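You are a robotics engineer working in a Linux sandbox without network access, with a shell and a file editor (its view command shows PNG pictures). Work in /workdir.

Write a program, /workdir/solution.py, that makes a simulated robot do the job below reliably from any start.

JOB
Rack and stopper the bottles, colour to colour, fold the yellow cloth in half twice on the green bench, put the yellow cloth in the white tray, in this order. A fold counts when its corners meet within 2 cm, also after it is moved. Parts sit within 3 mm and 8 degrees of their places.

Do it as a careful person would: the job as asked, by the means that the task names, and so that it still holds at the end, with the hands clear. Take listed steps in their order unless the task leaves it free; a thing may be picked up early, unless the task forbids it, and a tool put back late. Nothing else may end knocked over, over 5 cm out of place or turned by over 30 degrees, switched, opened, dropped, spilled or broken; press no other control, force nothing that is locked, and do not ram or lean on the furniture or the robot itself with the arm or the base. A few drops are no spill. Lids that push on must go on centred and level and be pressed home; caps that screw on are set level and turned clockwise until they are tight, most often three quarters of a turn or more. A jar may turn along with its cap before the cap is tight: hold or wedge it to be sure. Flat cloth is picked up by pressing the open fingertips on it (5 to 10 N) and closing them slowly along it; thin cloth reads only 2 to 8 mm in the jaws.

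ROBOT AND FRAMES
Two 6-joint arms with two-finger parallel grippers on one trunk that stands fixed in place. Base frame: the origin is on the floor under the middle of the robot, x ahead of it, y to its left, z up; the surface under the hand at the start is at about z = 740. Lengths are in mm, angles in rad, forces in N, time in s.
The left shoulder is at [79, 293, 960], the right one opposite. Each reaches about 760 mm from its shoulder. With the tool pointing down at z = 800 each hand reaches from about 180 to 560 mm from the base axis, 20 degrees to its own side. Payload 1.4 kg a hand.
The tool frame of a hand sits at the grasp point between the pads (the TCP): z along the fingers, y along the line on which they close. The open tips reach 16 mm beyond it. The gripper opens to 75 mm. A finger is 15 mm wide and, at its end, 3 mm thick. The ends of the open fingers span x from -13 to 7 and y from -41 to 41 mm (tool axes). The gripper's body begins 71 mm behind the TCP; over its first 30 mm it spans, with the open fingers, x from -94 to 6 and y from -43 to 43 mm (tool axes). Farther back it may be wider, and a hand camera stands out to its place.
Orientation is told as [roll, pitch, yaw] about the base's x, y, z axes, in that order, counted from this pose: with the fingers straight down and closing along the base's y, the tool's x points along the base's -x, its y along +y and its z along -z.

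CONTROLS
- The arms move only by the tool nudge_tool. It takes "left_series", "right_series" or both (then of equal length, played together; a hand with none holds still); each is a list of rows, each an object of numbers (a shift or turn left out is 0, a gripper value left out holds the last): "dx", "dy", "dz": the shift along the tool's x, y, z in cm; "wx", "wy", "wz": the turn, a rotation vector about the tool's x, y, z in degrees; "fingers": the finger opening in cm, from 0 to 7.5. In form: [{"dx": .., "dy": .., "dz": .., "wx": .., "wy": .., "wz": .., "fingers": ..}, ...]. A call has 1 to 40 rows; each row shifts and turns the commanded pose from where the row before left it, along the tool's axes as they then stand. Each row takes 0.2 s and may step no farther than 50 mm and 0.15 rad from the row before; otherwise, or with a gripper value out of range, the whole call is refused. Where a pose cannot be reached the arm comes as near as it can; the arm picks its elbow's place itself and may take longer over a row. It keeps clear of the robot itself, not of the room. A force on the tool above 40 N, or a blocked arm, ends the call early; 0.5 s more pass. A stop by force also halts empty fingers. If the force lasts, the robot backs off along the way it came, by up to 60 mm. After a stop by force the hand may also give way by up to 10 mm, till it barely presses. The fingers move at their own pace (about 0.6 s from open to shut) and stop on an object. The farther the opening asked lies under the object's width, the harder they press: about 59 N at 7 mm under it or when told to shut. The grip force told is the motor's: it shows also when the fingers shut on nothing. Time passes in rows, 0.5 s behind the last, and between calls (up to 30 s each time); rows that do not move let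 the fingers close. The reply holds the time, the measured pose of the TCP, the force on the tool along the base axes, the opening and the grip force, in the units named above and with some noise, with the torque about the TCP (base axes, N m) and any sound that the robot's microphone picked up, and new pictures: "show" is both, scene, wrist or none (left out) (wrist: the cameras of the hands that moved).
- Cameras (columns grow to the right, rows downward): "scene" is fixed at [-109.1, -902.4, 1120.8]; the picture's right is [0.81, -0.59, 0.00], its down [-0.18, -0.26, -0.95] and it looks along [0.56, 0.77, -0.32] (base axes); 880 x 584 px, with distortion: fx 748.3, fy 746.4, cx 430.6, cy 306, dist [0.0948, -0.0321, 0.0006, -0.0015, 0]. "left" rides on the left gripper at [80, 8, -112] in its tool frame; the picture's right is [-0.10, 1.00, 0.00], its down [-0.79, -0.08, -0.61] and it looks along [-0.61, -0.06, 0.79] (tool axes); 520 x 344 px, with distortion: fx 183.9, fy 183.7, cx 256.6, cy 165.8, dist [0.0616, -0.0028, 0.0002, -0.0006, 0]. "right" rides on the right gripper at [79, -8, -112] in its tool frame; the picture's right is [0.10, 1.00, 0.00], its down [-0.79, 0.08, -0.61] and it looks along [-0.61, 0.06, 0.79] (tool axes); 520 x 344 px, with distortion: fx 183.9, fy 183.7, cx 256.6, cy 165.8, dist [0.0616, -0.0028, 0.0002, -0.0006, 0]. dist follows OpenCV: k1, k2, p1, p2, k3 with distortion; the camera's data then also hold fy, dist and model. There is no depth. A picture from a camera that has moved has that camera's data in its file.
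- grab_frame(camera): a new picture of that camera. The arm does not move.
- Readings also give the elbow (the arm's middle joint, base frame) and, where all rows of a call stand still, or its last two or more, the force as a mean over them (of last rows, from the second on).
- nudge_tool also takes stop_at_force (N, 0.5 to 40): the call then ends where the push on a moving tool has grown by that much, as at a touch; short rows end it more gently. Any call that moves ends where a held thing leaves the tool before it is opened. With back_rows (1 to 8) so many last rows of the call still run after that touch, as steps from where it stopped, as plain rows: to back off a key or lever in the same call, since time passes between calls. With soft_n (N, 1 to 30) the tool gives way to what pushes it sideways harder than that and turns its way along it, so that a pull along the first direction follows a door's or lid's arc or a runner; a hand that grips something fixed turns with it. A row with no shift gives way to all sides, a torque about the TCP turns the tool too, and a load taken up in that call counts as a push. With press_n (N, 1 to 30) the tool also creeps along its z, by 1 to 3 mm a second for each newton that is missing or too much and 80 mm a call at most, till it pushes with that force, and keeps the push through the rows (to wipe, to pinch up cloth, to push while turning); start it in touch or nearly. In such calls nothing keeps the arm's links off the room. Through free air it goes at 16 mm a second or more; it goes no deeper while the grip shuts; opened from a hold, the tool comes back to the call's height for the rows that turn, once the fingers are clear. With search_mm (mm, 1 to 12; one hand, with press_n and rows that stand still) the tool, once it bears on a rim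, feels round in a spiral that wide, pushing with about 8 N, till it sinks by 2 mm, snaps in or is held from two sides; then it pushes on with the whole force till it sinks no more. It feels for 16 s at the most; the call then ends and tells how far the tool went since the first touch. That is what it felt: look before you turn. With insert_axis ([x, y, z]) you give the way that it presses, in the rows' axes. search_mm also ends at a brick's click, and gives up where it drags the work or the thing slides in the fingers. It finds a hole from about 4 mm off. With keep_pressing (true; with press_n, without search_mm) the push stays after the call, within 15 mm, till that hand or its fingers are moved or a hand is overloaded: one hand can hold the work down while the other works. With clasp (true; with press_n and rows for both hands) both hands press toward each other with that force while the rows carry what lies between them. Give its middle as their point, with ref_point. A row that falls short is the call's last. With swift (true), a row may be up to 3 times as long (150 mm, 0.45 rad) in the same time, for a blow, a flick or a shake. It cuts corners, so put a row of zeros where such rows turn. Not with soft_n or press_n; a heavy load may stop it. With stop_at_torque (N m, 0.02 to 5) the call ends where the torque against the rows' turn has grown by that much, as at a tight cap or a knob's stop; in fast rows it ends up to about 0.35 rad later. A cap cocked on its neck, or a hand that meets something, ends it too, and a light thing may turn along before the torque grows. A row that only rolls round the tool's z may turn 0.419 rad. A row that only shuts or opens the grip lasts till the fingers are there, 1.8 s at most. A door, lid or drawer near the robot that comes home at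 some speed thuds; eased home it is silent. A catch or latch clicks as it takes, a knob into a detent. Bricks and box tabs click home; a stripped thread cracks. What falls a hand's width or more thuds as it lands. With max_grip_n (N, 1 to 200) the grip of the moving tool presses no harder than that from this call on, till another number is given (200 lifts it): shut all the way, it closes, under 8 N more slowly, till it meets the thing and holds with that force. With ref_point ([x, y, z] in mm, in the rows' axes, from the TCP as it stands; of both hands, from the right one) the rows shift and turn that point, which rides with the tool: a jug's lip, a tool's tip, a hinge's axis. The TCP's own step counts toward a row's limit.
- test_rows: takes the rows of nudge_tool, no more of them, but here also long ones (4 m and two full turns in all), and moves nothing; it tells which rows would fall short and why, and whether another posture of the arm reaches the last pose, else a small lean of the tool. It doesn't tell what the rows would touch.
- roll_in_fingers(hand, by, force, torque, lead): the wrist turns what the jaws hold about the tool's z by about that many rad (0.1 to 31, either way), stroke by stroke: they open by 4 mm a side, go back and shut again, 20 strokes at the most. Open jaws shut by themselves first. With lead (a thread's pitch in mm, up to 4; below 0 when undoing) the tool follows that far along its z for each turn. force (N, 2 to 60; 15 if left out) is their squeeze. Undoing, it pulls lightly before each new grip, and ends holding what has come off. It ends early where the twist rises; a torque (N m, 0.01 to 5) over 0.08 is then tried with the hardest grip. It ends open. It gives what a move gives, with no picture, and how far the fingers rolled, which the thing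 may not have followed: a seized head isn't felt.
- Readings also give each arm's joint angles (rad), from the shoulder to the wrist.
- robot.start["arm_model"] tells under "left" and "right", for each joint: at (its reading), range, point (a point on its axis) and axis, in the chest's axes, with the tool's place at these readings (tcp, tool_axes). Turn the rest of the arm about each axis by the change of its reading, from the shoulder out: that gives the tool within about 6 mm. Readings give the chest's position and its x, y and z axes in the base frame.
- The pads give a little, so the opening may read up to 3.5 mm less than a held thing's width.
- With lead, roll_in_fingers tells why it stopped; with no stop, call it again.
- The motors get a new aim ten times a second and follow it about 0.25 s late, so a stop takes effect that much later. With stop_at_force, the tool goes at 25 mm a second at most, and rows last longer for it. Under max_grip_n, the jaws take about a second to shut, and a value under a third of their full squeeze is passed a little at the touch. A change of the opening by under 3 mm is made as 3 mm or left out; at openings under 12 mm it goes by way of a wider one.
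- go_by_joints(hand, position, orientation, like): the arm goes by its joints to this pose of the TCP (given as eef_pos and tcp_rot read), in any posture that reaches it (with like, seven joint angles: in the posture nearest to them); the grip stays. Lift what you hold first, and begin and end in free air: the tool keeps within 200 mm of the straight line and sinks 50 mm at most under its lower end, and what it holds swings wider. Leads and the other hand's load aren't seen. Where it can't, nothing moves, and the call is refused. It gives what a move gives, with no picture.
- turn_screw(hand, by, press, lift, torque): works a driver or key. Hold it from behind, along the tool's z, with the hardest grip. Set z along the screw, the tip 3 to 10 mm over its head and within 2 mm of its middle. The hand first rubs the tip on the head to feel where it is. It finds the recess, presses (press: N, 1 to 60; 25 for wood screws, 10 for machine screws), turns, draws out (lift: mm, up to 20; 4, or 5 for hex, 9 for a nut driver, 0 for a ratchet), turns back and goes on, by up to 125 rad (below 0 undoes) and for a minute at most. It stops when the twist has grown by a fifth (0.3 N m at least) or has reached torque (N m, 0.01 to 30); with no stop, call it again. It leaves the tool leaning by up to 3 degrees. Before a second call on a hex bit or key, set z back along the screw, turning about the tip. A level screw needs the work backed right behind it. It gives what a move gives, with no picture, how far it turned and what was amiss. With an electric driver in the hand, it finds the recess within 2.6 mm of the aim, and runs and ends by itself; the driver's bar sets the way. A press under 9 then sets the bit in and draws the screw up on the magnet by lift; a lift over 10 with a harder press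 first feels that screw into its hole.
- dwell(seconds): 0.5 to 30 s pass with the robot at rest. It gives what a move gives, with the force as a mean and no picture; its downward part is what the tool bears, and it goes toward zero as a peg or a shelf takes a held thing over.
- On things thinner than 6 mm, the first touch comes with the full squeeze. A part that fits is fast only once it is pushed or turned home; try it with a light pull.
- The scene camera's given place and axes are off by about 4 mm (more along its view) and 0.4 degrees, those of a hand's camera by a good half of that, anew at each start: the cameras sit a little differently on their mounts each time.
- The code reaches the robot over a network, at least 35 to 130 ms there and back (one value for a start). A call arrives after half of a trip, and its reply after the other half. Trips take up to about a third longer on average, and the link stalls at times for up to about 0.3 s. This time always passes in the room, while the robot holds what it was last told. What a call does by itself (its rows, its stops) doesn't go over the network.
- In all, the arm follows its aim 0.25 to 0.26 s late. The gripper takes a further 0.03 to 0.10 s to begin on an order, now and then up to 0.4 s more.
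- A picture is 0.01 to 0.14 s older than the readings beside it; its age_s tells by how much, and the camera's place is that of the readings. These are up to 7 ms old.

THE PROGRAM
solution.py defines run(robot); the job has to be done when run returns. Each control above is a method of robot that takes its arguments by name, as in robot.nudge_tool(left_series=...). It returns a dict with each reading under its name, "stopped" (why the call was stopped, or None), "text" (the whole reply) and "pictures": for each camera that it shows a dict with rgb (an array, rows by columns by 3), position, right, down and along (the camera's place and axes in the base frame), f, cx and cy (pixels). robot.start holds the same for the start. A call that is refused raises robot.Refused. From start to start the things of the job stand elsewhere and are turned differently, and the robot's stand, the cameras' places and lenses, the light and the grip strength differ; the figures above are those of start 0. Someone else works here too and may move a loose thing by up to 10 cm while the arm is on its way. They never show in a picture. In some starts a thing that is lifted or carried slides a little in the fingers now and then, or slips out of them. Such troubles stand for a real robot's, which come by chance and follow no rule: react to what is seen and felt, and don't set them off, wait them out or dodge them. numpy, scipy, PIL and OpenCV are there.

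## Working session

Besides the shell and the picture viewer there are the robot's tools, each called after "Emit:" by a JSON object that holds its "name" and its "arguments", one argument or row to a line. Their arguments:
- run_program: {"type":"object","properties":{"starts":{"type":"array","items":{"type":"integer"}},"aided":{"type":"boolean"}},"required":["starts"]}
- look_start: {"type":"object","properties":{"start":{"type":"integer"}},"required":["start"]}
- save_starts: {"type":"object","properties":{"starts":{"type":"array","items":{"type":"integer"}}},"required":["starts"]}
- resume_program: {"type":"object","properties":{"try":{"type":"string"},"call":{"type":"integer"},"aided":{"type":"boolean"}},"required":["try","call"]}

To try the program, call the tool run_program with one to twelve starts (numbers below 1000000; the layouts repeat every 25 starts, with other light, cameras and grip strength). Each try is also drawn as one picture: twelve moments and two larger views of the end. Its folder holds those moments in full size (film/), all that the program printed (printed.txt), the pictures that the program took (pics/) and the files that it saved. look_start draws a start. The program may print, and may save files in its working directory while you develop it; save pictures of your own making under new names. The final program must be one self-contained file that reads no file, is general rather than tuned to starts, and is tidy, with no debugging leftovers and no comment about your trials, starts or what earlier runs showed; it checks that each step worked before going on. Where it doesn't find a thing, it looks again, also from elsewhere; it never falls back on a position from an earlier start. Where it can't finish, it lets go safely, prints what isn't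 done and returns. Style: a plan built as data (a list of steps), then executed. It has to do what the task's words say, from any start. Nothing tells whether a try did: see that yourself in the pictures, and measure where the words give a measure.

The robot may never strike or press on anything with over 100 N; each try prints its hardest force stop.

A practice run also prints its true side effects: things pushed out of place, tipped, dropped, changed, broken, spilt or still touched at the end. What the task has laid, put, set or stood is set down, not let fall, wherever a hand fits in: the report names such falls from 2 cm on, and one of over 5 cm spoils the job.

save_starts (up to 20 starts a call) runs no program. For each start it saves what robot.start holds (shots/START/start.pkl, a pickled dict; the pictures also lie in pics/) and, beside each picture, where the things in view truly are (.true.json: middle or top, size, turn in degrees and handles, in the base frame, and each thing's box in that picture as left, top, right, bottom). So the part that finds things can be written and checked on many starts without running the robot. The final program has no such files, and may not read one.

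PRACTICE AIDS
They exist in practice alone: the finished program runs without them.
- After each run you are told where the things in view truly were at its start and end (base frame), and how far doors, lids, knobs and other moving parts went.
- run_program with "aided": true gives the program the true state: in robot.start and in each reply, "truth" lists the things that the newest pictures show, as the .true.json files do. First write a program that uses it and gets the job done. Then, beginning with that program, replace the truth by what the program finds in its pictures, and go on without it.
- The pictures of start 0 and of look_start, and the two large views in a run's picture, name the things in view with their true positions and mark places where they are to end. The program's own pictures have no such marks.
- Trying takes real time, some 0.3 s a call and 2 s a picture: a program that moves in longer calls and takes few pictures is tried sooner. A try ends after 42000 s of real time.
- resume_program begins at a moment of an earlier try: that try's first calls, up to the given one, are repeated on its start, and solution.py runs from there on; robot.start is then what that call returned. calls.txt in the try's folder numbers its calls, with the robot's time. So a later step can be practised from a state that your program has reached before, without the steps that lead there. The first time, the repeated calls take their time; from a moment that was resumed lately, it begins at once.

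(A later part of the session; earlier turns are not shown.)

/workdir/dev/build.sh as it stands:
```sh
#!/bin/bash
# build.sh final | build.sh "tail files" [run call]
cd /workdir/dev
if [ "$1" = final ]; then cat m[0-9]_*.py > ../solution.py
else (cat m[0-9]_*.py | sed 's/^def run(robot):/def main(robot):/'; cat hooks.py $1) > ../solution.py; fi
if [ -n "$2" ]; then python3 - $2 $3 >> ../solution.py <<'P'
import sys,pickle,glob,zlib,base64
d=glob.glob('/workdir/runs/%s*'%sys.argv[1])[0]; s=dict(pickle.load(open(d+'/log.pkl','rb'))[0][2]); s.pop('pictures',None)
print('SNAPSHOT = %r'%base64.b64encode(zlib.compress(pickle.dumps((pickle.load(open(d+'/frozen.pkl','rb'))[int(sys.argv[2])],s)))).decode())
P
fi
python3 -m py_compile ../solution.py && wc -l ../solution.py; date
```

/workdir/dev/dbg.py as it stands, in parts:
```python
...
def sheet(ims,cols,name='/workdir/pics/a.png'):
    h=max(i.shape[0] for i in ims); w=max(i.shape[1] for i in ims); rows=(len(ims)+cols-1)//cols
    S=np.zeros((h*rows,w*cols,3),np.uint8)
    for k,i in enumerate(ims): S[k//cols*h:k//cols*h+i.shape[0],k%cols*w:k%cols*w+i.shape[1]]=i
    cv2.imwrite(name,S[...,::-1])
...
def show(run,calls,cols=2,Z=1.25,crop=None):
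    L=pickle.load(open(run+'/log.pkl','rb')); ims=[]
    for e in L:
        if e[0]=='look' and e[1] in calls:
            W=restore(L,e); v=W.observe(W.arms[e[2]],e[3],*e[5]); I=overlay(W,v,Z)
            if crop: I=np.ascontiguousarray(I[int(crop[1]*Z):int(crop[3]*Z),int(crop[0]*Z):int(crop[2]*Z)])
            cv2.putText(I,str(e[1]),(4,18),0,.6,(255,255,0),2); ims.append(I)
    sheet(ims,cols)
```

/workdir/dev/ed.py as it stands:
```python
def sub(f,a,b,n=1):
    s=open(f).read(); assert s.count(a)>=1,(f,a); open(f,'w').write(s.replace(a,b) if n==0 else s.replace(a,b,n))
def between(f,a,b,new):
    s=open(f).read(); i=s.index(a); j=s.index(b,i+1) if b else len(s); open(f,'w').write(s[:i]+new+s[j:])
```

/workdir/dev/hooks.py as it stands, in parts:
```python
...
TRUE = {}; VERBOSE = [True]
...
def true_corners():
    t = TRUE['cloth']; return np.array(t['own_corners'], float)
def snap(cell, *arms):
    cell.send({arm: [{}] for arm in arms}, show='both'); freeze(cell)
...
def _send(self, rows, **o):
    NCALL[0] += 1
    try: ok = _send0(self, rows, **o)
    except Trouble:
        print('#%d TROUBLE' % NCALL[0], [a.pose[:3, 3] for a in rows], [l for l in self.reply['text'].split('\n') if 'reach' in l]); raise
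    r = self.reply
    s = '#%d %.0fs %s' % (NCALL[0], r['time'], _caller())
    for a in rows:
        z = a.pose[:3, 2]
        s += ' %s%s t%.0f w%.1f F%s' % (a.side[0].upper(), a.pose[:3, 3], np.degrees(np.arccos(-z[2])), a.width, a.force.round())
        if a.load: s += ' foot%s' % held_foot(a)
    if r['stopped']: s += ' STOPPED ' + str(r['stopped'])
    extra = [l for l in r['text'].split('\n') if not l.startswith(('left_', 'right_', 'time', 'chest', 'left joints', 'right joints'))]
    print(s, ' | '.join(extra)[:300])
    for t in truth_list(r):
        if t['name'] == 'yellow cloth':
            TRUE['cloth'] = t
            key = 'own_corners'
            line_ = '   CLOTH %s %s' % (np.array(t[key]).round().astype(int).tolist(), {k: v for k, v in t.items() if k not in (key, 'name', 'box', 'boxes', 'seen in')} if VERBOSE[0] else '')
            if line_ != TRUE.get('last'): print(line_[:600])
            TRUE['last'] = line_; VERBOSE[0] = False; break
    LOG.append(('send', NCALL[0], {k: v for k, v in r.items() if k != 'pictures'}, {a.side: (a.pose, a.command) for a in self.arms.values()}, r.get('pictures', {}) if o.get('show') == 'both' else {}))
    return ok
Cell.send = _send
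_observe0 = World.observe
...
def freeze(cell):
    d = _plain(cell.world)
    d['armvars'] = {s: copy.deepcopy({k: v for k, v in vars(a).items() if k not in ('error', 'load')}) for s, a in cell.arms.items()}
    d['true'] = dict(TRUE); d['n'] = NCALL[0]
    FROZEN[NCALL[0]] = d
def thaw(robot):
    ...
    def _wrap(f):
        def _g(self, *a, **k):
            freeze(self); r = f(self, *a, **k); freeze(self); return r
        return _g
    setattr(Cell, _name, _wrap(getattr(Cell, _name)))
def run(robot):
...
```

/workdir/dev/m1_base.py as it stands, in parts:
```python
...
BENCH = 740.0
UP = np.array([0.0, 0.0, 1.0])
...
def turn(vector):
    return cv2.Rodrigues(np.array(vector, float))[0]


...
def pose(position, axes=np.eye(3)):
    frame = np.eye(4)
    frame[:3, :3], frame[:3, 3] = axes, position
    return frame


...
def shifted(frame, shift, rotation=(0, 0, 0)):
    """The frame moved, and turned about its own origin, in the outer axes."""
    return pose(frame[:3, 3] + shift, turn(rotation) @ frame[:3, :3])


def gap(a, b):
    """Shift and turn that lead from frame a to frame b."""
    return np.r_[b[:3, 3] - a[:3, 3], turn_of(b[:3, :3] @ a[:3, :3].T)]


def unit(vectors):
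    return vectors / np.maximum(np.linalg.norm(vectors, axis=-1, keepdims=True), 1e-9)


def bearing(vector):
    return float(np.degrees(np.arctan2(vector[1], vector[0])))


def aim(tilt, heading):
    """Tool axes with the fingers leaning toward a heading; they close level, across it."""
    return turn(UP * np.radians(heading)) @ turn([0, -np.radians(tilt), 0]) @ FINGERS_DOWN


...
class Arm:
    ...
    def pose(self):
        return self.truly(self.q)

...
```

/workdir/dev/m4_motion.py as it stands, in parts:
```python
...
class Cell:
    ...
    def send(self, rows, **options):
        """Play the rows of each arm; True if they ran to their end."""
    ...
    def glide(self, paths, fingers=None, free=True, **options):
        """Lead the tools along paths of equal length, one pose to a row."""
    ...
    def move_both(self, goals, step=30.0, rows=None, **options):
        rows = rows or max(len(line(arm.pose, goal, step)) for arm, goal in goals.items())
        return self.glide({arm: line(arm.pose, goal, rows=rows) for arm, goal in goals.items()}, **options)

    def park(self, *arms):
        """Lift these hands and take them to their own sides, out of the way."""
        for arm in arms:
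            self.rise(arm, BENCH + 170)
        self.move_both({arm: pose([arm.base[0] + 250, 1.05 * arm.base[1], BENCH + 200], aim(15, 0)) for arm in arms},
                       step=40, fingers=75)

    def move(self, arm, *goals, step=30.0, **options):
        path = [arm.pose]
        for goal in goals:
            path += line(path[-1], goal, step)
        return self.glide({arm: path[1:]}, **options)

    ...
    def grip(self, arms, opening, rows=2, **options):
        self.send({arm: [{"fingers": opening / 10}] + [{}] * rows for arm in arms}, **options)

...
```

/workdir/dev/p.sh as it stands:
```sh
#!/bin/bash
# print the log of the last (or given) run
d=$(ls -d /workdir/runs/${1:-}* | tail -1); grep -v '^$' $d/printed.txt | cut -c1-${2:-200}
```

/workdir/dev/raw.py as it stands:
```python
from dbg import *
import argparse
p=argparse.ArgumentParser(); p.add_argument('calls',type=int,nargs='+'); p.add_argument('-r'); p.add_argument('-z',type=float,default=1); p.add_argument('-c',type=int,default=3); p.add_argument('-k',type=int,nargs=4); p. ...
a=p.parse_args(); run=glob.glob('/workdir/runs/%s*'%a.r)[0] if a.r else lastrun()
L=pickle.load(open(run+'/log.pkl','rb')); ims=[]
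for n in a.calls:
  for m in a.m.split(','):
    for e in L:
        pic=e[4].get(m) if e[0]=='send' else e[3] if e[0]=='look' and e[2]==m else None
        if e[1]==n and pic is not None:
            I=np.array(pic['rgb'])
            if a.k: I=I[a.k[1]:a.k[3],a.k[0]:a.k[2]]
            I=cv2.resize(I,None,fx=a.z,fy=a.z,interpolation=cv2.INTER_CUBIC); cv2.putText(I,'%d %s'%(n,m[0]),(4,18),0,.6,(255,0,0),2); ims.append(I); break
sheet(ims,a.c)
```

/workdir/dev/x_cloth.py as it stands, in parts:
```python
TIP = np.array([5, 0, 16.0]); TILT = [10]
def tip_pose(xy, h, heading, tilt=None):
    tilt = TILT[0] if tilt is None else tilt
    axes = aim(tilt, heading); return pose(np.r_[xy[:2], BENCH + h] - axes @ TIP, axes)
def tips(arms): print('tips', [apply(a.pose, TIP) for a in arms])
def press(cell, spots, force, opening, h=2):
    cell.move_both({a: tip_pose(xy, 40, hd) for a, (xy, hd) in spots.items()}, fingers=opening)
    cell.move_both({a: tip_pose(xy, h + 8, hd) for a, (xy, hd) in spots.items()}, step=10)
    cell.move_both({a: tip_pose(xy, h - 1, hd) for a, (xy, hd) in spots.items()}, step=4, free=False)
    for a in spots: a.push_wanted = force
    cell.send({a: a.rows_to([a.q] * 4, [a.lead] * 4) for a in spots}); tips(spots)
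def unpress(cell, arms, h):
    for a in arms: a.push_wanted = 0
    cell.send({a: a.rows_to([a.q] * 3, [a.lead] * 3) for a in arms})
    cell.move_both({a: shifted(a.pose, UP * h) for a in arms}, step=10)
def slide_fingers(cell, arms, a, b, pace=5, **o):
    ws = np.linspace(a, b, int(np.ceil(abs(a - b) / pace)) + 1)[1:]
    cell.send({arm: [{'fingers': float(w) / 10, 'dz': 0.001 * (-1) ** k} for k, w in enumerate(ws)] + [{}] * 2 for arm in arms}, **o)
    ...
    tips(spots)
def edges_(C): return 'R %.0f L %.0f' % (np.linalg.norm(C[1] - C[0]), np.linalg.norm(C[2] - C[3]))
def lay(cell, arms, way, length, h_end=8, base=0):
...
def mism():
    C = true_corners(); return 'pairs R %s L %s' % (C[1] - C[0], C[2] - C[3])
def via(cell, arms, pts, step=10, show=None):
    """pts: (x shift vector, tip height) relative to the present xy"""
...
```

```bash
cd /workdir/dev; ./p.sh 018 900 | grep -B12 TROUBLE | cut -c1-330; python3 raw.py 24 27 -m left,right -k 130 70 390 200 -z 2.0 -c 2
```

```text
RESULT pinched R 250 L 264 moved [ 25. -22.  16. -18.] 2.0 9.5
#25 57s unpress L[511.5 186.3 761.6] t10 w2.0 F[-1.  0.  3.] R[ 514.2 -103.9  758.6] t10 w9.4 F[-3. -2.  4.] 
   CLOTH [[392, -132, 741], [643, -130, 742], [644, 209, 741], [380, 207, 746]] 
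#26 59s move_both<unpress:1141 L[511.  186.2 798. ] t10 w2.0 F[ 2.  0. -1.] R[ 515.6 -104.   797.4] t10 w9.4 F[-2. -1. -2.] 
   CLOTH [[407, -133, 741], [633, -129, 742], [635, 209, 741], [388, 203, 746]] 
#27 60s snap L[511.1 186.2 798. ] t10 w2.0 F[-1.  0. -1.] R[ 515.9 -104.   797.7] t10 w9.4 F[ 1.  0. -2.] 
RESULT lifted [119, 126, 129, 132]
#28 62s move_both L[514.1 185.9 761.1] t10 w2.0 F[ 1. -1.  4.] R[ 520.8 -103.3  762.6] t10 w9.4 F[1. 1. 3.] 
   CLOTH [[408, -133, 741], [631, -130, 742], [641, 206, 741], [385, 202, 745]] 
#29 64s grip L[515.  185.6 761.2] t10 w11.9 F[-1. -1.  4.] R[ 519.7 -104.1  759.4] t10 w11.9 F[-3. -1.  3.] 
   CLOTH [[411, -138, 741], [631, -130, 742], [641, 207, 741], [380, 198, 745]] 
#30 65s  L[514.6 185.2 759.8] t10 w11.9 F[ 3. -1.  7.] R[ 519.4 -104.   757.8] t10 w11.9 F[1. 1. 9.] 
#31 TROUBLE [array([516. , 184.4, 762.6]), array([ 520.5, -102.9,  759.9])] ["left hand out of reach, approached as far as the arm can: row 1 (row 1: the arm can't take that pose from this posture; short by 0.0 mm and 0.052 rad)", "right hand out of reach, approached as far as the arm can: row 1 (row 1: the arm can't take that p
```

View /workdir/pics/a.png

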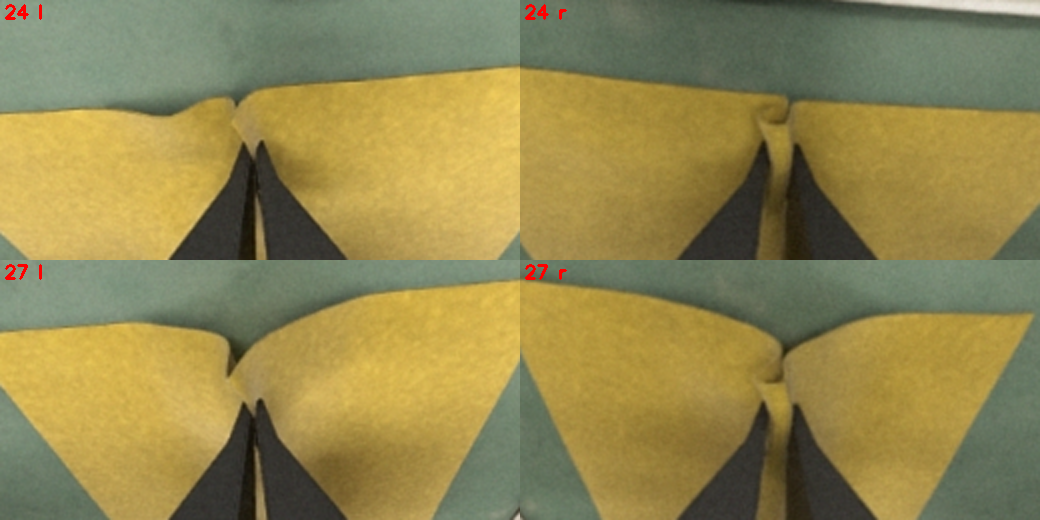

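```bash
cd /workdir/dev; cat > e8.py <<'P'
def main(robot):
    cell = thaw(robot); W = cell.world; L, R = cell.left, cell.right; A = [L, R]
    inset, opening, force = 20, 42, 6
    C = C0 = true_corners()
    ml, mr = (C[3] + C[2])[:2] / 2, (C[0] + C[1])[:2] / 2; u = unit(ml - mr); b = bearing(u)
    spots = {L: (ml - inset * u, b - 180), R: (mr + inset * u, b)}
    cell.move_both({a: tip_pose(xy, 60, hd) for a, (xy, hd) in spots.items()}, fingers=opening)
    press(cell, spots, force, opening); snap(cell, L, R)
    for w in (37, 32, 27, 22, 17, 12, 6, 0):
        cell.send({a: [{'fingers': w / 10, 'dz': 0.001}, {'dz': -0.001}] for a in A}, show='both')
        print('RESULT', w, edges_(true_corners()), 'moved', (true_corners() - C0)[[0, 1, 3, 2], 0], L.width, R.width, cell.reply['left_finger_force'], cell.reply['right_finger_force'], TRUE['cloth']['top_z'])
P
./build.sh "x_cloth.py e8.py" 014 18
```

```text
1190 ../solution.py
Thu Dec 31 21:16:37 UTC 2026
```

Emit:
{"name": "resume_program", "arguments": {
  "try": "014_start5",
  "call": 18,
  "aided": true
}}

```text
start 5: the program ran to its end; ended at 62 s after 14 calls; force stops 0; side effects: bottle cloth is still touched; picture: runs/019_start5/film.png
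truly, at the start (base frame, mm): bottle rack middle [440.0, 360.0, 753.0], turned -90.0 degrees; red density bottle middle [620.0, 288.0, 783.0], turned -90.0 degrees; red stopper middle [550.0, 360.0, 765.0], turned -90.0 degrees; blue density bottle middle [620.0, 432.0, 783.0], turned -90.0 degrees; blue stopper middle [550.0, 288.0, 765.0], turned -90.0 degrees; black density bottle middle [620.0, 360.0, 783.0], turned -90.0 degrees; black stopper middle [550.0, 432.0, 765.0], turned -90.0 degrees; yellow cloth middle [514.0, 40.0, 741.0], its own corners [[367.0, -126.0, 741.0], [664.0, -129.0, 742.0], [662.0, 210.0, 741.0], [364.0, 206.0, 746.0]], 100% lying open; green bench top [520.0, 40.0, 740.0], turned -90.0 degrees; cloth tray top [510.0, -290.0, 744.0], turned -90.0 degrees; white tray middle [510.0, -290.0, 752.0], turned -90.0 degrees
truly, at the end (base frame, mm): bottle rack middle [440.0, 360.0, 753.0], turned -90.0 degrees; red density bottle middle [620.0, 288.0, 783.0], turned -90.0 degrees; red stopper middle [550.0, 360.0, 765.0], turned -90.0 degrees; blue density bottle middle [620.0, 432.0, 783.0], turned -90.0 degrees; blue stopper middle [550.0, 288.0, 765.0], turned -90.0 degrees; black density bottle middle [620.0, 360.0, 783.0], turned -90.0 degrees; black stopper middle [550.0, 432.0, 765.0], turned -90.0 degrees; yellow cloth middle [513.0, 40.0, 742.0], its own corners [[384.0, -129.0, 741.0], [647.0, -130.0, 742.0], [644.0, 210.0, 741.0], [381.0, 209.0, 745.0]], 90% lying open; green bench top [520.0, 40.0, 740.0], turned -90.0 degrees; cloth tray top [510.0, -290.0, 744.0], turned -90.0 degrees; white tray middle [510.0, -290.0, 752.0], turned -90.0 degrees; bottle tray middle [590.0, 360.0, 748.0], turned -90.0 degrees; density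 bottle leaflet middle [784.0, -31.0, 873.0], turned -89.0 degrees
```

```bash
cd /workdir/dev; ./p.sh 019 200 | grep -E "=====|RESULT|TROUBLE|Error|snap|^#|real"; python3 raw.py 24 25 26 27 28 29 30 31 32 -m left,right -k 170 90 350 190 -z 1.6 -c 4
```

```text
#19 44s move_both L[515.4 185.1 819.5] t10 w42.0 F[-3.  1.  0.] R[ 516.7 -103.1  818.9] t10 w42.0 F[-4. -1.  1.] 
#20 45s move_both<press:1133 L[512.1 185.4 799.8] t10 w42.0 F[ 4. -1.  1.] R[ 516.1 -106.   797.1] t10 w42.0 F[-1. -0.  2.] 
#21 47s move_both<press:1134 L[510.3 187.2 765.8] t10 w42.0 F[-0.  0.  1.] R[ 514.4 -105.   765.7] t10 w42.0 F[-1.  1.  2.] 
#22 48s move_both<press:1135 L[511.8 185.9 760.9] t10 w42.0 F[-4.  1.  5.] R[ 515.7 -105.3  759.1] t10 w42.0 F[-1. -0.  3.] 
#23 50s press L[511.2 185.5 759.8] t10 w42.0 F[-1.  0.  8.] R[ 515.1 -105.3  757.7] t10 w42.0 F[-2. -0.  7.] 
#24 51s snap L[511.3 185.6 759.8] t10 w42.0 F[-1.  0.  8.] R[ 515.1 -105.3  757.6] t10 w42.0 F[-2. -0.  7.] 
#25 52s  L[511.2 185.6 759.8] t10 w37.1 F[-2.  1.  8.] R[ 515.1 -105.6  757.5] t10 w36.7 F[-5. -2.  7.] 
RESULT 37 R 292 L 292 moved [ 3. -2.  2. -4.] 37.1 36.7 0.0 0.0 751.0
#26 54s  L[511.2 185.5 759.8] t10 w31.6 F[-1.  0.  7.] R[ 515.3 -105.1  757.6] t10 w31.6 F[-3. -2.  7.] 
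RESULT 32 R 287 L 287 moved [ 6. -4.  5. -6.] 31.6 31.6 0.0 0.1 752.0
#27 55s  L[511.2 185.4 759.8] t10 w26.9 F[-2.  1.  8.] R[ 515.4 -105.   757.6] t10 w26.9 F[-3. -2.  7.] 
RESULT 27 R 281 L 281 moved [ 9. -7.  8. -9.] 26.9 26.9 0.1 0.1 753.0
#28 56s  L[511.3 185.7 759.8] t10 w21.9 F[-1. -1.  8.] R[ 515.5 -105.   757.6] t10 w21.9 F[-3. -2.  7.] 
RESULT 22 R 276 L 278 moved [ 12.  -9.   9. -11.] 21.9 21.9 0.1 0.0 755.0
#29 58s  L[511.3 185.6 759.8] t10 w16.8 F[-2.  1.  8.] R[ 515.5 -105.   757.6] t10 w16.7 F[-4. -1.  7.] 
RESULT 17 R 270 L 270 moved [ 15. -12.  13. -15.] 16.8 16.7 0.1 0.1 756.0
#30 59s  L[511.4 185.6 759.8] t10 w12.2 F[-2.  1.  7.] R[ 515.6 -104.8  757.8] t10 w12.4 F[-4. -2.  7.] 
RESULT 12 R 265 L 266 moved [ 17. -15.  15. -17.] 12.2 12.4 0.0 0.1 755.0
#31 60s  L[511.2 185.6 759.8] t10 w4.9 F[-2.  1.  8.] R[ 516.3 -104.5  757.6] t10 w6.5 F[-5. -3.  7.] 
RESULT 6 R 265 L 263 moved [ 16. -16.  17. -18.] 4.9 6.5 0.1 0.1 756.0
#32 62s  L[511.3 185.8 759.8] t10 w2.0 F[-2.  0.  8.] R[ 517.2 -105.2  757.7] t10 w2.0 F[0. 1. 8.] 
RESULT 0 R 263 L 263 moved [ 17. -17.  17. -18.] 2.0 2.0 49.8 45.3 756.0
real time 49
```

View /workdir/pics/a.png

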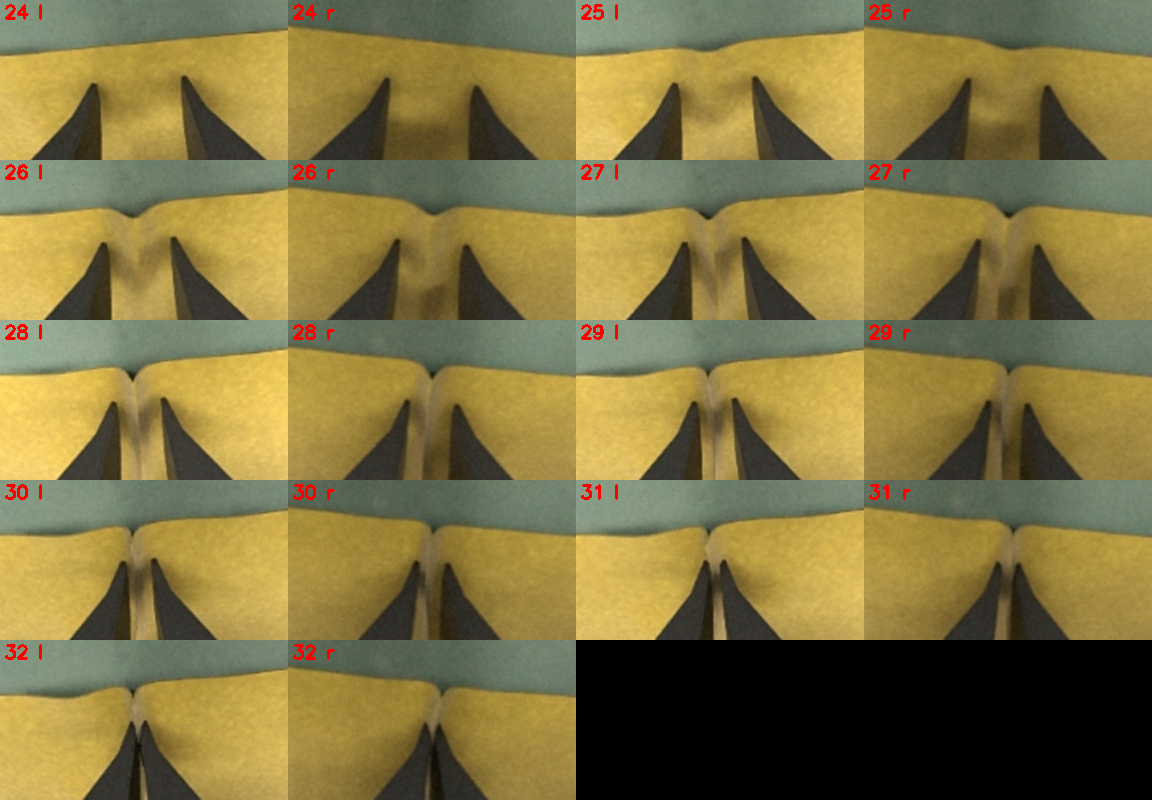

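```bash
cd /workdir/dev
python3 - <<'P'
from ed import *
sub('hooks.py',"    return ok\nCell.send","    freeze(self)\n    return ok\nCell.send")
between('x_cloth.py','def slide_fingers(','def edges_(','''def shut_slowly(cell, arms, a, pace=3.3, dwell=1, **o):
    ws = list(np.linspace(a, 12, int(np.floor(abs(a - 12) / pace)) + 1)[1:]) + [6, 0]
    rows = [r for w in ws for r in [{'fingers': float(w) / 10, 'dz': 0.001}] + [{'dz': -0.001 / dwell}] * dwell]
    cell.send({arm: rows + [{}] * 2 for arm in arms}, **o)
def pinch(cell, spots, opening=42, force=6, h=2):
    press(cell, spots, force, opening, h)
    shut_slowly(cell, spots, opening, max_grip_n=200, show='both')
    tips(spots)
def spread():
    C = true_corners(); return 'corners %s far %.0f' % (C.astype(int).tolist(), max(np.linalg.norm(a - b) for a in C for b in C))
''')
P
cat > e9.py <<'P'
def main(robot):
    cell = thaw(robot); W = cell.world; L, R = cell.left, cell.right; A = [L, R]
    inset = 20
    C = C0 = true_corners()
    ml, mr = (C[3] + C[2])[:2] / 2, (C[0] + C[1])[:2] / 2; u = unit(ml - mr); b = bearing(u)
    spots = {L: (ml - inset * u, b - 180), R: (mr + inset * u, b)}
    cell.move_both({a: tip_pose(xy, 60, hd) for a, (xy, hd) in spots.items()}, fingers=42)
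    pinch(cell, spots); print('RESULT pinched', edges_(true_corners()), 'moved', (true_corners() - C0)[[0, 1, 3, 2], 0], L.width, R.width)
    unpress(cell, spots, 30); snap(cell, L, R)
    via(cell, A, [([-30, 0], 110), ([-90, 0], 160), ([-220, 0], 160)], 14, 'both'); print('RESULT hang', mism())
    via(cell, A, [([20, 0], 135), ([190, 0], 10)], 9, 'both'); print('RESULT laid', mism())
    cell.grip(A, 24); snap(cell, L, R); print('RESULT released', mism())
    cell.move_both({a: shifted(a.pose, UP * 100) for a in A}, step=12); snap(cell, L, R); print('RESULT left', mism())
    cell.park(L); C = true_corners()
    hem = C.mean(0)[:2]; mid = hem + [73, 0]
    spots = {R: (mid, 0)}
    cell.move(R, tip_pose(mid, 150, 0), fingers=42); snap(cell, R)
    pinch(cell, spots); print('RESULT pinched 2', true_corners() - C, R.width)
    unpress(cell, spots, 30); snap(cell, R)
    via(cell, [R], [([0, 0], 110)], 10, 'both'); print('RESULT half', spread())
    via(cell, [R], [([0, 0], 185), ([0, 80], 185)], 10, 'both'); print('RESULT hang 2', spread())
    via(cell, [R], [([0, -20], 155), ([0, -220], 12)], 9, 'both'); print('RESULT laid 2', spread())
    cell.grip([R], 30); snap(cell, R)
    cell.move(R, shifted(R.pose, UP * 120), step=12); snap(cell, R); print('RESULT left 2', spread())
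P
./build.sh "x_cloth.py e9.py" 014 18
```

```text
1207 ../solution.py
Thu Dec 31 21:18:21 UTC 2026
```

Emit:
{"name": "resume_program", "arguments": {
  "try": "014_start5",
  "call": 18,
  "aided": true
}}

```text
start 5: the program ran to its end; ended at 109 s after 28 calls; force stops 0; side effects: bottle cloth is still touched; picture: runs/020_start5/film.png
truly, at the start (base frame, mm): bottle rack middle [440.0, 360.0, 753.0], turned -90.0 degrees; red density bottle middle [620.0, 288.0, 783.0], turned -90.0 degrees; red stopper middle [550.0, 360.0, 765.0], turned -90.0 degrees; blue density bottle middle [620.0, 432.0, 783.0], turned -90.0 degrees; blue stopper middle [550.0, 288.0, 765.0], turned -90.0 degrees; black density bottle middle [620.0, 360.0, 783.0], turned -90.0 degrees; black stopper middle [550.0, 432.0, 765.0], turned -90.0 degrees; yellow cloth middle [514.0, 40.0, 741.0], its own corners [[367.0, -126.0, 741.0], [664.0, -129.0, 742.0], [662.0, 210.0, 741.0], [364.0, 206.0, 746.0]], 100% lying open; green bench top [520.0, 40.0, 740.0], turned -90.0 degrees; cloth tray top [510.0, -290.0, 744.0], turned -90.0 degrees; white tray middle [510.0, -290.0, 752.0], turned -90.0 degrees
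truly, at the end (base frame, mm): bottle rack middle [440.0, 360.0, 753.0], turned -90.0 degrees; red density bottle middle [620.0, 288.0, 783.0], turned -90.0 degrees; red stopper middle [550.0, 360.0, 765.0], turned -90.0 degrees; blue density bottle middle [620.0, 432.0, 783.0], turned -90.0 degrees; blue stopper middle [550.0, 288.0, 765.0], turned -90.0 degrees; black density bottle middle [620.0, 360.0, 783.0], turned -90.0 degrees; black stopper middle [550.0, 432.0, 765.0], turned -90.0 degrees; yellow cloth middle [438.0, 41.0, 789.0], its own corners [[373.0, -43.0, 743.0], [381.0, -46.0, 741.0], [388.0, 132.0, 741.0], [386.0, 134.0, 746.0]], 25% lying open; cloth tray top [510.0, -290.0, 744.0], turned -90.0 degrees; bottle tray middle [590.0, 360.0, 748.0], turned -90.0 degrees; density bottle leaflet middle [784.0, -31.0, 873.0], turned -89.0 degrees; white tray middle [510.0, -290.0, 752.0], turned -90.0 degrees
```

```bash
cd /workdir/dev; ./p.sh 020 170 | grep -E "=====|RESULT|TROUBLE|Error|^#|real|^ \["
```

```text
#19 44s move_both L[514.1 185.2 819.7] t10 w42.0 F[-3.  1. -1.] R[ 516.4 -104.2  818.2] t10 w42.0 F[-6. -2.  1.] 
#20 45s move_both<press:1134<pinch:1148 L[511.9 185.5 798.7] t10 w42.0 F[ 1. -0.  2.] R[ 515.3 -105.5  795. ] t10 w42.0 F[-2. -1.  2.] 
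#21 47s move_both<press:1135<pinch:1148 L[511.1 186.5 765.2] t10 w42.0 F[-5.  2.  1.] R[ 513.5 -106.1  765. ] t10 w42.0 F[-2.  0.  1.] 
#22 48s move_both<press:1136<pinch:1148 L[512.5 186.7 761.2] t10 w42.0 F[-4.  1.  4.] R[ 514.2 -105.7  758.8] t10 w42.0 F[0. 0. 3.] 
#23 50s press<pinch:1148 L[512.2 187.  759.9] t10 w42.0 F[-2.  0.  8.] R[ 513.4 -105.6  757.3] t10 w42.0 F[-4. -3.  8.] 
#24 58s shut_slowly<pinch:1149 L[513.1 186.6 760. ] t10 w2.0 F[-1.  0.  7.] R[ 514.8 -105.9  757.3] t10 w2.0 F[ 0. -0.  8.] 
RESULT pinched R 263 L 263 moved [ 15. -19.  19. -16.] 2.0 2.0
#25 59s unpress L[513.9 186.8 761.8] t10 w2.0 F[-7.  1.  2.] R[ 515.1 -105.6  758.5] t10 w2.0 F[-3. -1.  4.] 
#26 61s move_both<unpress:1142 L[512.9 186.4 787.7] t10 w2.0 F[ 1.  1. -1.] R[ 515.2 -105.8  786.3] t10 w2.0 F[ 0.  0. -2.] 
#27 62s snap L[513.  186.3 787.7] t10 w2.0 F[-0. -0. -2.] R[ 515.2 -105.8  786.3] t10 w2.0 F[ 1.  0. -2.] 
#28 67s via L[293.4 186.1 918.9] t10 w2.0 F[ 4. -2.  1.] R[ 295.4 -104.9  916.4] t10 w2.0 F[ 6.  3. -0.] 
RESULT hang pairs R [12. -1. -1.] L [17.  1. -4.]
#29 73s via L[483.  184.  767.6] t10 w2.0 F[-6.  0.  2.] R[ 486.6 -105.1  768.7] t10 w2.0 F[-6. -2.  1.] 
RESULT laid pairs R [ 7. -3. -2.] L [ 2. -1. -6.]
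#30 75s grip L[483.2 183.9 767.7] t10 w24.1 F[-4.  1.  1.] R[ 486.7 -104.5  769.3] t10 w24.1 F[0. 0. 0.] 
#31 76s snap L[483.2 184.  767.6] t10 w24.1 F[-4.  0.  1.] R[ 486.7 -104.5  769.3] t10 w24.1 F[ 0. -1.  1.] 
RESULT released pairs R [ 6. -3. -2.] L [ 2. -1. -6.]
#32 79s move_both L[482.4 182.9 863.7] t10 w24.1 F[ 1.  0. -2.] R[ 487.5 -104.6  869.7] t10 w24.1 F[-2. -1. -3.] 
#33 80s snap L[482.4 182.9 864.1] t10 w24.1 F[ 1. -0. -2.] R[ 487.7 -104.5  869.9] t10 w24.1 F[-1. -0. -2.] 
RESULT left pairs R [ 6. -3. -2.] L [ 3. -1. -6.]
#34 81s move<rise:872<park:832 L[482.7 182.5 908.4] t10 w24.1 F[ 0.  0. -2.] 
#35 85s move_both<park:833 L[308.9 315.1 941.7] t15 w74.8 F[ 5. -0.  3.] 
#36 90s move R[428.   38.9 905.8] t10 w42.2 F[-6. -6. -1.] 
#37 91s snap R[428.  39. 906.] t10 w42.2 F[-2. -3. -1.] 
#38 92s move_both<press:1134<pinch:1148 R[426.7  38.2 792.4] t10 w42.2 F[3. 4. 1.] 
#39 94s move_both<press:1135<pinch:1148 R[428.6  38.2 764.3] t10 w42.2 F[-1.  1.  2.] 
#40 95s move_both<press:1136<pinch:1148 R[428.1  38.4 761.1] t10 w42.0 F[2. 2. 5.] 
#41 97s press<pinch:1148 R[427.5  37.9 759.9] t10 w42.0 F[2. 1. 9.] 
#42 104s shut_slowly<pinch:1149 R[427.4  39.1 759.8] t10 w3.2 F[-1. -1.  9.] 
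RESULT pinched 2 [[ 11.  14.   0.]
 [ 13.  14.   0.]
 [  8. -12.   0.]
 [  9. -12.   0.]] 3.2
#43 105s unpress R[428.   39.6 761.2] t9 w3.2 F[ 0. -1.  4.] 
#44 106s move_both<unpress:1142 R[429.1  39.6 791.7] t9 w3.2 F[ 2.  1. -2.] 
#45 107s snap R[429.2  39.6 791.7] t9 w3.2 F[ 1.  1. -1.] 
#46 110s via R[429.7  40.6 868. ] t9 w3.2 F[-4. -4. -2.] 
RESULT half corners [[373, -43, 743], [381, -46, 741], [388, 132, 741], [386, 134, 746]] far 180
    via(cell, [R], [([0, 0], 185), ([0, 80], 185)], 10, 'both'); print('RESULT hang 2', spread())
real time 139
```

```bash
cd /workdir/dev; ./p.sh 020 170 | tail -4;  python3 raw.py 33 37 42 45 46 -m right -z 1 -c 3; cp ../pics/a.png ../pics/b.png; python3 raw.py 28 33 42 46 -m scene -z 0.886 -c 2; python3 - <<'P'
import cv2,numpy as np
a,b=cv2.imread('/workdir/pics/a.png'),cv2.imread('/workdir/pics/b.png'); w=min(a.shape[1],b.shape[1]); cv2.imwrite('/workdir/pics/a.png',np.vstack([b[:,:w],a[:,:w]]))
P
```

```text
  File "solution.py", line 212, in plan
    raise Trouble(f"the {self.side} arm cannot reach {goal[:3, 3].round()}")
<run_path>.Trouble: the right arm cannot reach [430.  41. 905.]
real time 139
```

View /workdir/pics/a.png

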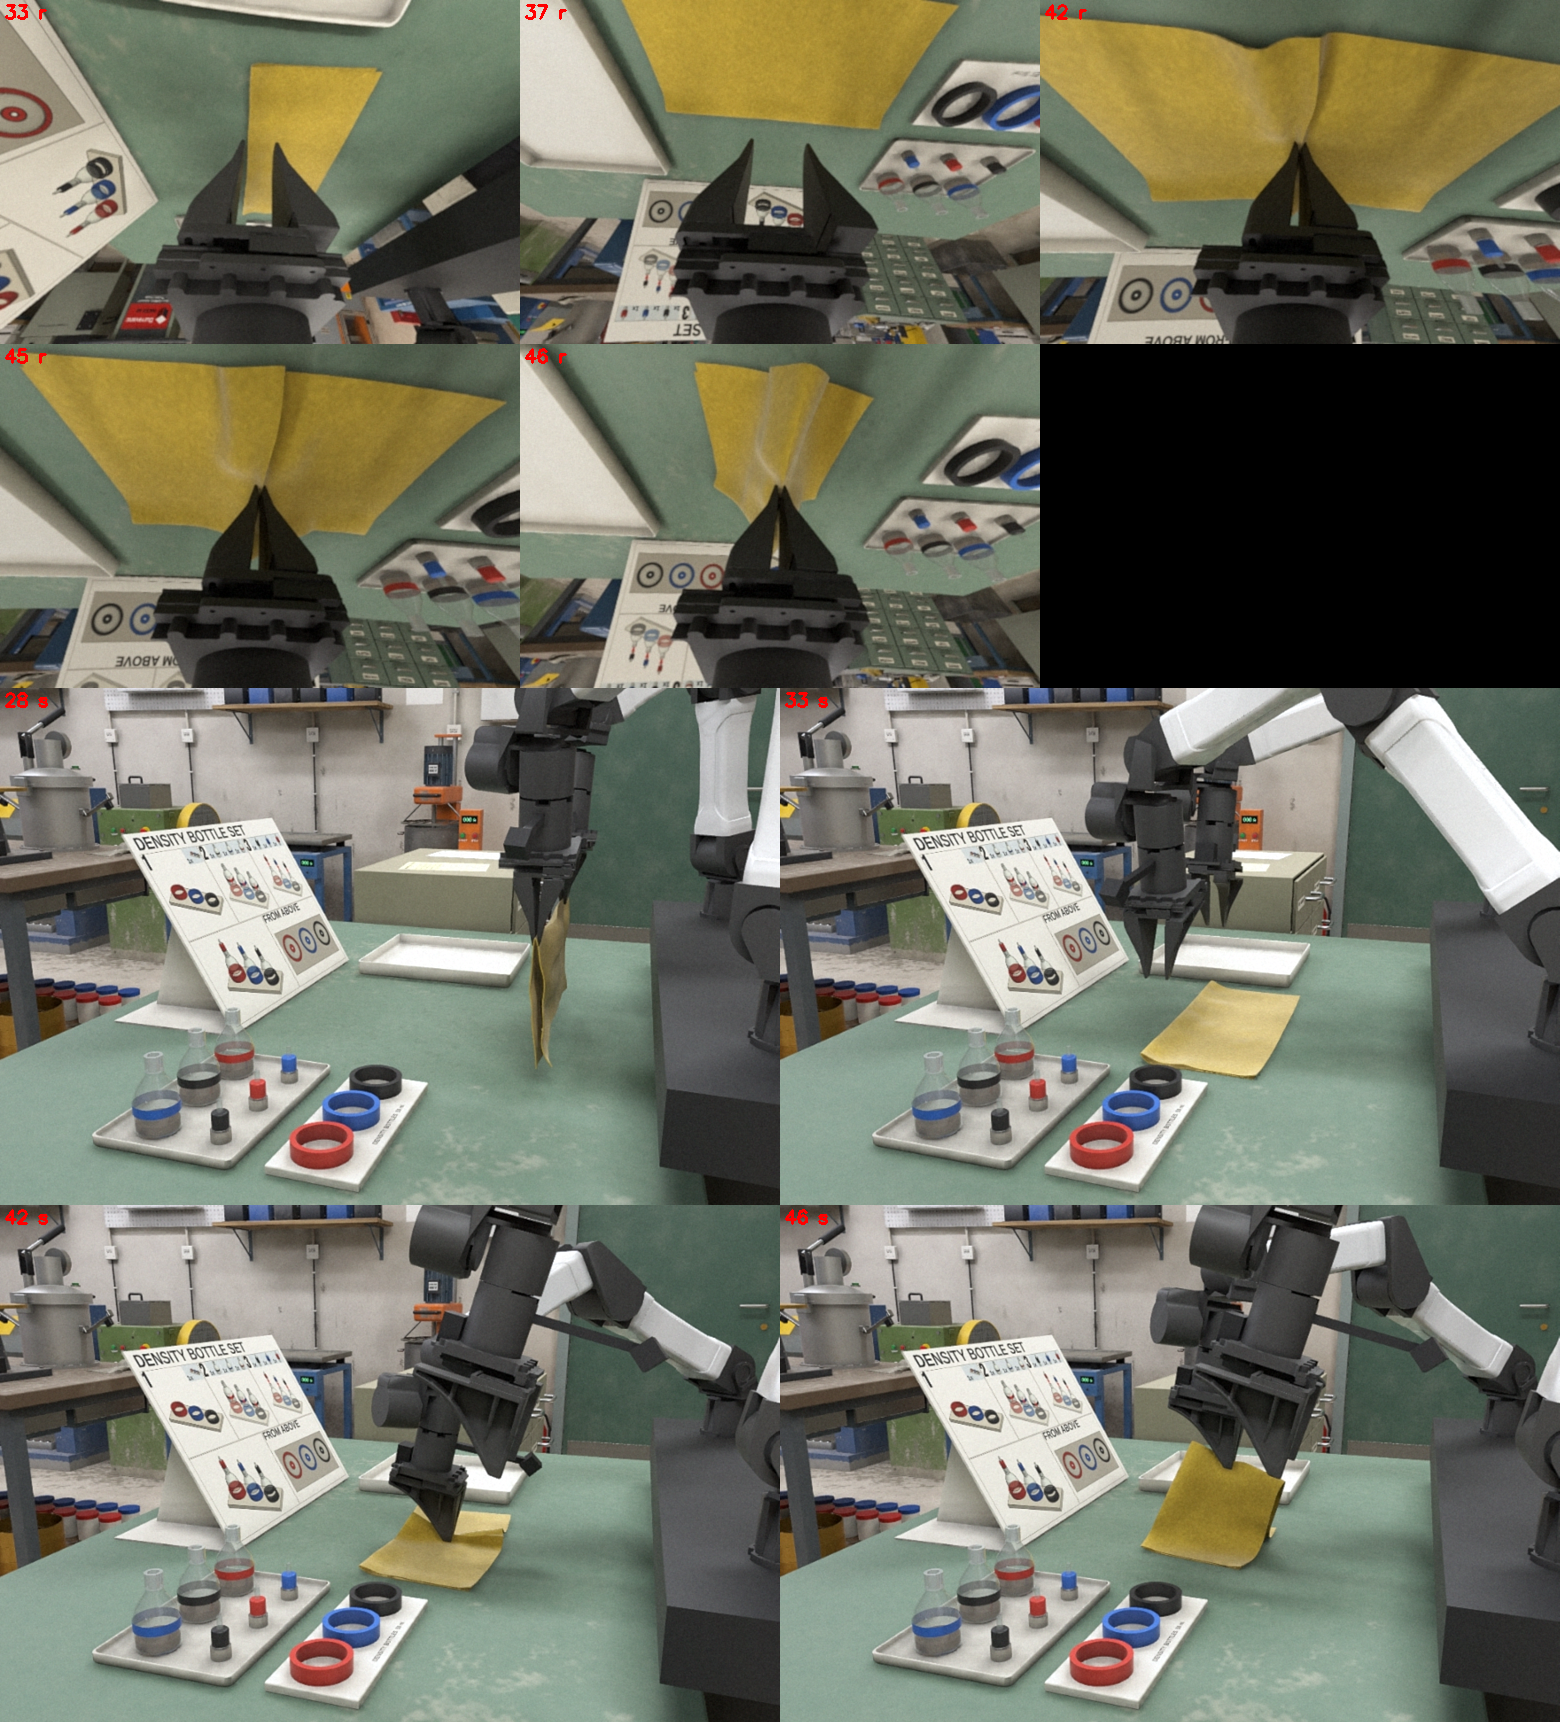

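```bash
cd /workdir/dev; cat >> x_cloth.py <<'P'
def trace(cell, arm, pts, step=9, show='both'):
    """pts: (x, y, h, axes) of the tip"""
    path = [arm.pose @ pose(TIP)]
    for x, y, h, axes in pts:
        a, b = path[-1], pose([x, y, BENCH + h], axes); g = gap(a, b)
        n = max(2, int(np.ceil(max(np.linalg.norm(g[:3]), 200 * np.linalg.norm(g[3:])) / step)))
        path += [shifted(a, g[:3] * (k + 1) / n, g[3:] * (k + 1) / n) for k in range(n)]
    cell.glide({arm: [p @ pose(-TIP) for p in path[1:]]}, **({'show': show} if show else {}))
def rolled(tilt, heading, roll):
    """roll > 0: fingers point to the left of the heading"""
    return turn(UP * np.radians(heading)) @ turn([np.radians(roll), 0, 0]) @ aim(tilt, 0)
P
cat > e10.py <<'P'
def main(robot):
    cell = thaw(robot); W = cell.world; L, R = cell.left, cell.right
    ax = rolled(10, 0, 25); print(ax[:, 2])
    trace(cell, R, [(410, 50, 185, ax), (400, 90, 185, ax)]); print('RESULT hang 2', spread())
    trace(cell, R, [(400, 70, 150, ax), (400, 0, 100, ax)]); print('RESULT', spread())
    trace(cell, R, [(400, -70, 52, ax)]); print('RESULT', spread())
    trace(cell, R, [(400, -130, 12, ax)]); print('RESULT laid 2', spread())
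    cell.grip([R], 24); snap(cell, R); print('RESULT', spread())
    cell.move(R, shifted(R.pose, UP * 120), step=12); snap(cell, R); print('RESULT left 2', spread())
P
./build.sh "x_cloth.py e10.py" 020 46
```

```text
1203 ../solution.py
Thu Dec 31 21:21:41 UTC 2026
```

Emit:
{"name": "resume_program", "arguments": {
  "try": "020_start5",
  "call": 46,
  "aided": true
}}

```text
start 5: the program ran to its end; ended at 132 s after 8 calls; force stops 0; side effects: none; picture: runs/021_start5/film.png
truly, at the start (base frame, mm): bottle rack middle [440.0, 360.0, 753.0], turned -90.0 degrees; red density bottle middle [620.0, 288.0, 783.0], turned -90.0 degrees; red stopper middle [550.0, 360.0, 765.0], turned -90.0 degrees; blue density bottle middle [620.0, 432.0, 783.0], turned -90.0 degrees; blue stopper middle [550.0, 288.0, 765.0], turned -90.0 degrees; black density bottle middle [620.0, 360.0, 783.0], turned -90.0 degrees; black stopper middle [550.0, 432.0, 765.0], turned -90.0 degrees; yellow cloth middle [514.0, 40.0, 741.0], its own corners [[367.0, -126.0, 741.0], [664.0, -129.0, 742.0], [662.0, 210.0, 741.0], [364.0, 206.0, 746.0]], 100% lying open; green bench top [520.0, 40.0, 740.0], turned -90.0 degrees; cloth tray top [510.0, -290.0, 744.0], turned -90.0 degrees; white tray middle [510.0, -290.0, 752.0], turned -90.0 degrees
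truly, at the end (base frame, mm): bottle rack middle [440.0, 360.0, 753.0], turned -90.0 degrees; red density bottle middle [620.0, 288.0, 783.0], turned -90.0 degrees; red stopper middle [550.0, 360.0, 765.0], turned -90.0 degrees; blue density bottle middle [620.0, 432.0, 783.0], turned -90.0 degrees; blue stopper middle [550.0, 288.0, 765.0], turned -90.0 degrees; black density bottle middle [620.0, 360.0, 783.0], turned -90.0 degrees; black stopper middle [550.0, 432.0, 765.0], turned -90.0 degrees; yellow cloth middle [411.0, -58.0, 745.0], its own corners [[351.0, 25.0, 741.0], [362.0, 36.0, 743.0], [358.0, 34.0, 744.0], [357.0, 37.0, 750.0]], 26% lying open; green bench top [520.0, 40.0, 740.0], turned -90.0 degrees; cloth tray top [510.0, -290.0, 744.0], turned -90.0 degrees; white tray middle [510.0, -290.0, 752.0], turned -90.0 degrees; bottle tray middle [590.0, 360.0, 748.0], turned -90.0 degrees; density bottle leaflet middle [784.0, -31.0, 873.0], turned -89.0 degrees
```

```bash
cd /workdir/dev; ./p.sh 021 170 | grep -E "=====|RESULT|TROUBLE|Error|Trouble|^#|real|^ \["
```

```text
#47 113s trace R[401.8  81.4 936. ] t26 w3.2 F[-7. -7. -2.] 
RESULT hang 2 corners [[364, 87, 750], [372, 100, 750], [370, 123, 757], [373, 130, 757]] far 44
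#48 116s trace R[401.   -8.3 853.3] t26 w3.2 F[ 4.  3. -0.] 
RESULT corners [[357, 84, 741], [371, 103, 741], [370, 110, 742], [368, 114, 748]] far 33
#49 119s trace R[401.8 -76.8 806.3] t27 w3.2 F[-0.  0.  1.] 
RESULT corners [[357, 61, 741], [370, 75, 741], [368, 81, 742], [367, 85, 747]] far 27
#50 121s trace R[ 402.3 -135.7  768.1] t27 w3.2 F[-1.  1.  2.] 
RESULT laid 2 corners [[351, 24, 741], [362, 35, 743], [358, 33, 744], [357, 37, 750]] far 17
#51 127s grip R[ 401.8 -136.8  767.3] t27 w24.3 F[-0.  0.  2.] 
#52 128s snap R[ 401.7 -136.6  767.3] t27 w24.3 F[0. 0. 2.] 
RESULT corners [[351, 25, 741], [362, 36, 743], [358, 34, 744], [357, 37, 750]] far 16
#53 132s move R[ 402.1 -136.7  888.2] t28 w24.3 F[-2.  0. -3.] 
#54 132s snap R[ 402.1 -136.3  888.5] t28 w24.3 F[ 0.  0. -2.] 
RESULT left 2 corners [[351, 25, 741], [362, 36, 743], [358, 34, 744], [357, 37, 750]] far 16
real time 194
```

```bash
cd /workdir/dev; cat > two.py <<'P'
"""two.py run 'wrist calls' cam 'scene calls' [crop]"""
from dbg import *
run=glob.glob('/workdir/runs/%s*'%sys.argv[1])[0]; L=pickle.load(open(run+'/log.pkl','rb'))
def get(n,m):
    for e in L:
        pic=e[4].get(m) if e[0]=='send' else e[3] if e[0]=='look' and e[2]==m else None
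        if e[1]==n and pic is not None: return np.array(pic['rgb'])
ims=[]; k=[int(v) for v in sys.argv[4].split()] if len(sys.argv)>4 else [0,0,880,584]
for n in map(int,sys.argv[2].split()):
    for m in sys.argv[3].split(','):
        I=get(n,m)
        if I is None: continue
        if m=='scene': I=cv2.resize(I[k[1]:k[3],k[0]:k[2]],(520,344),interpolation=cv2.INTER_AREA)
        I=np.ascontiguousarray(I); cv2.putText(I,'%d %s'%(n,m[0]),(4,18),0,.6,(255,0,0),2); ims.append(cv2.resize(I,None,fx=.75,fy=.75,interpolation=cv2.INTER_AREA))
sheet(ims,4)
P
python3 two.py 021 "47 48 49 50 52 54" right,scene "280 190 680 455"
```

```text
(no output)
```

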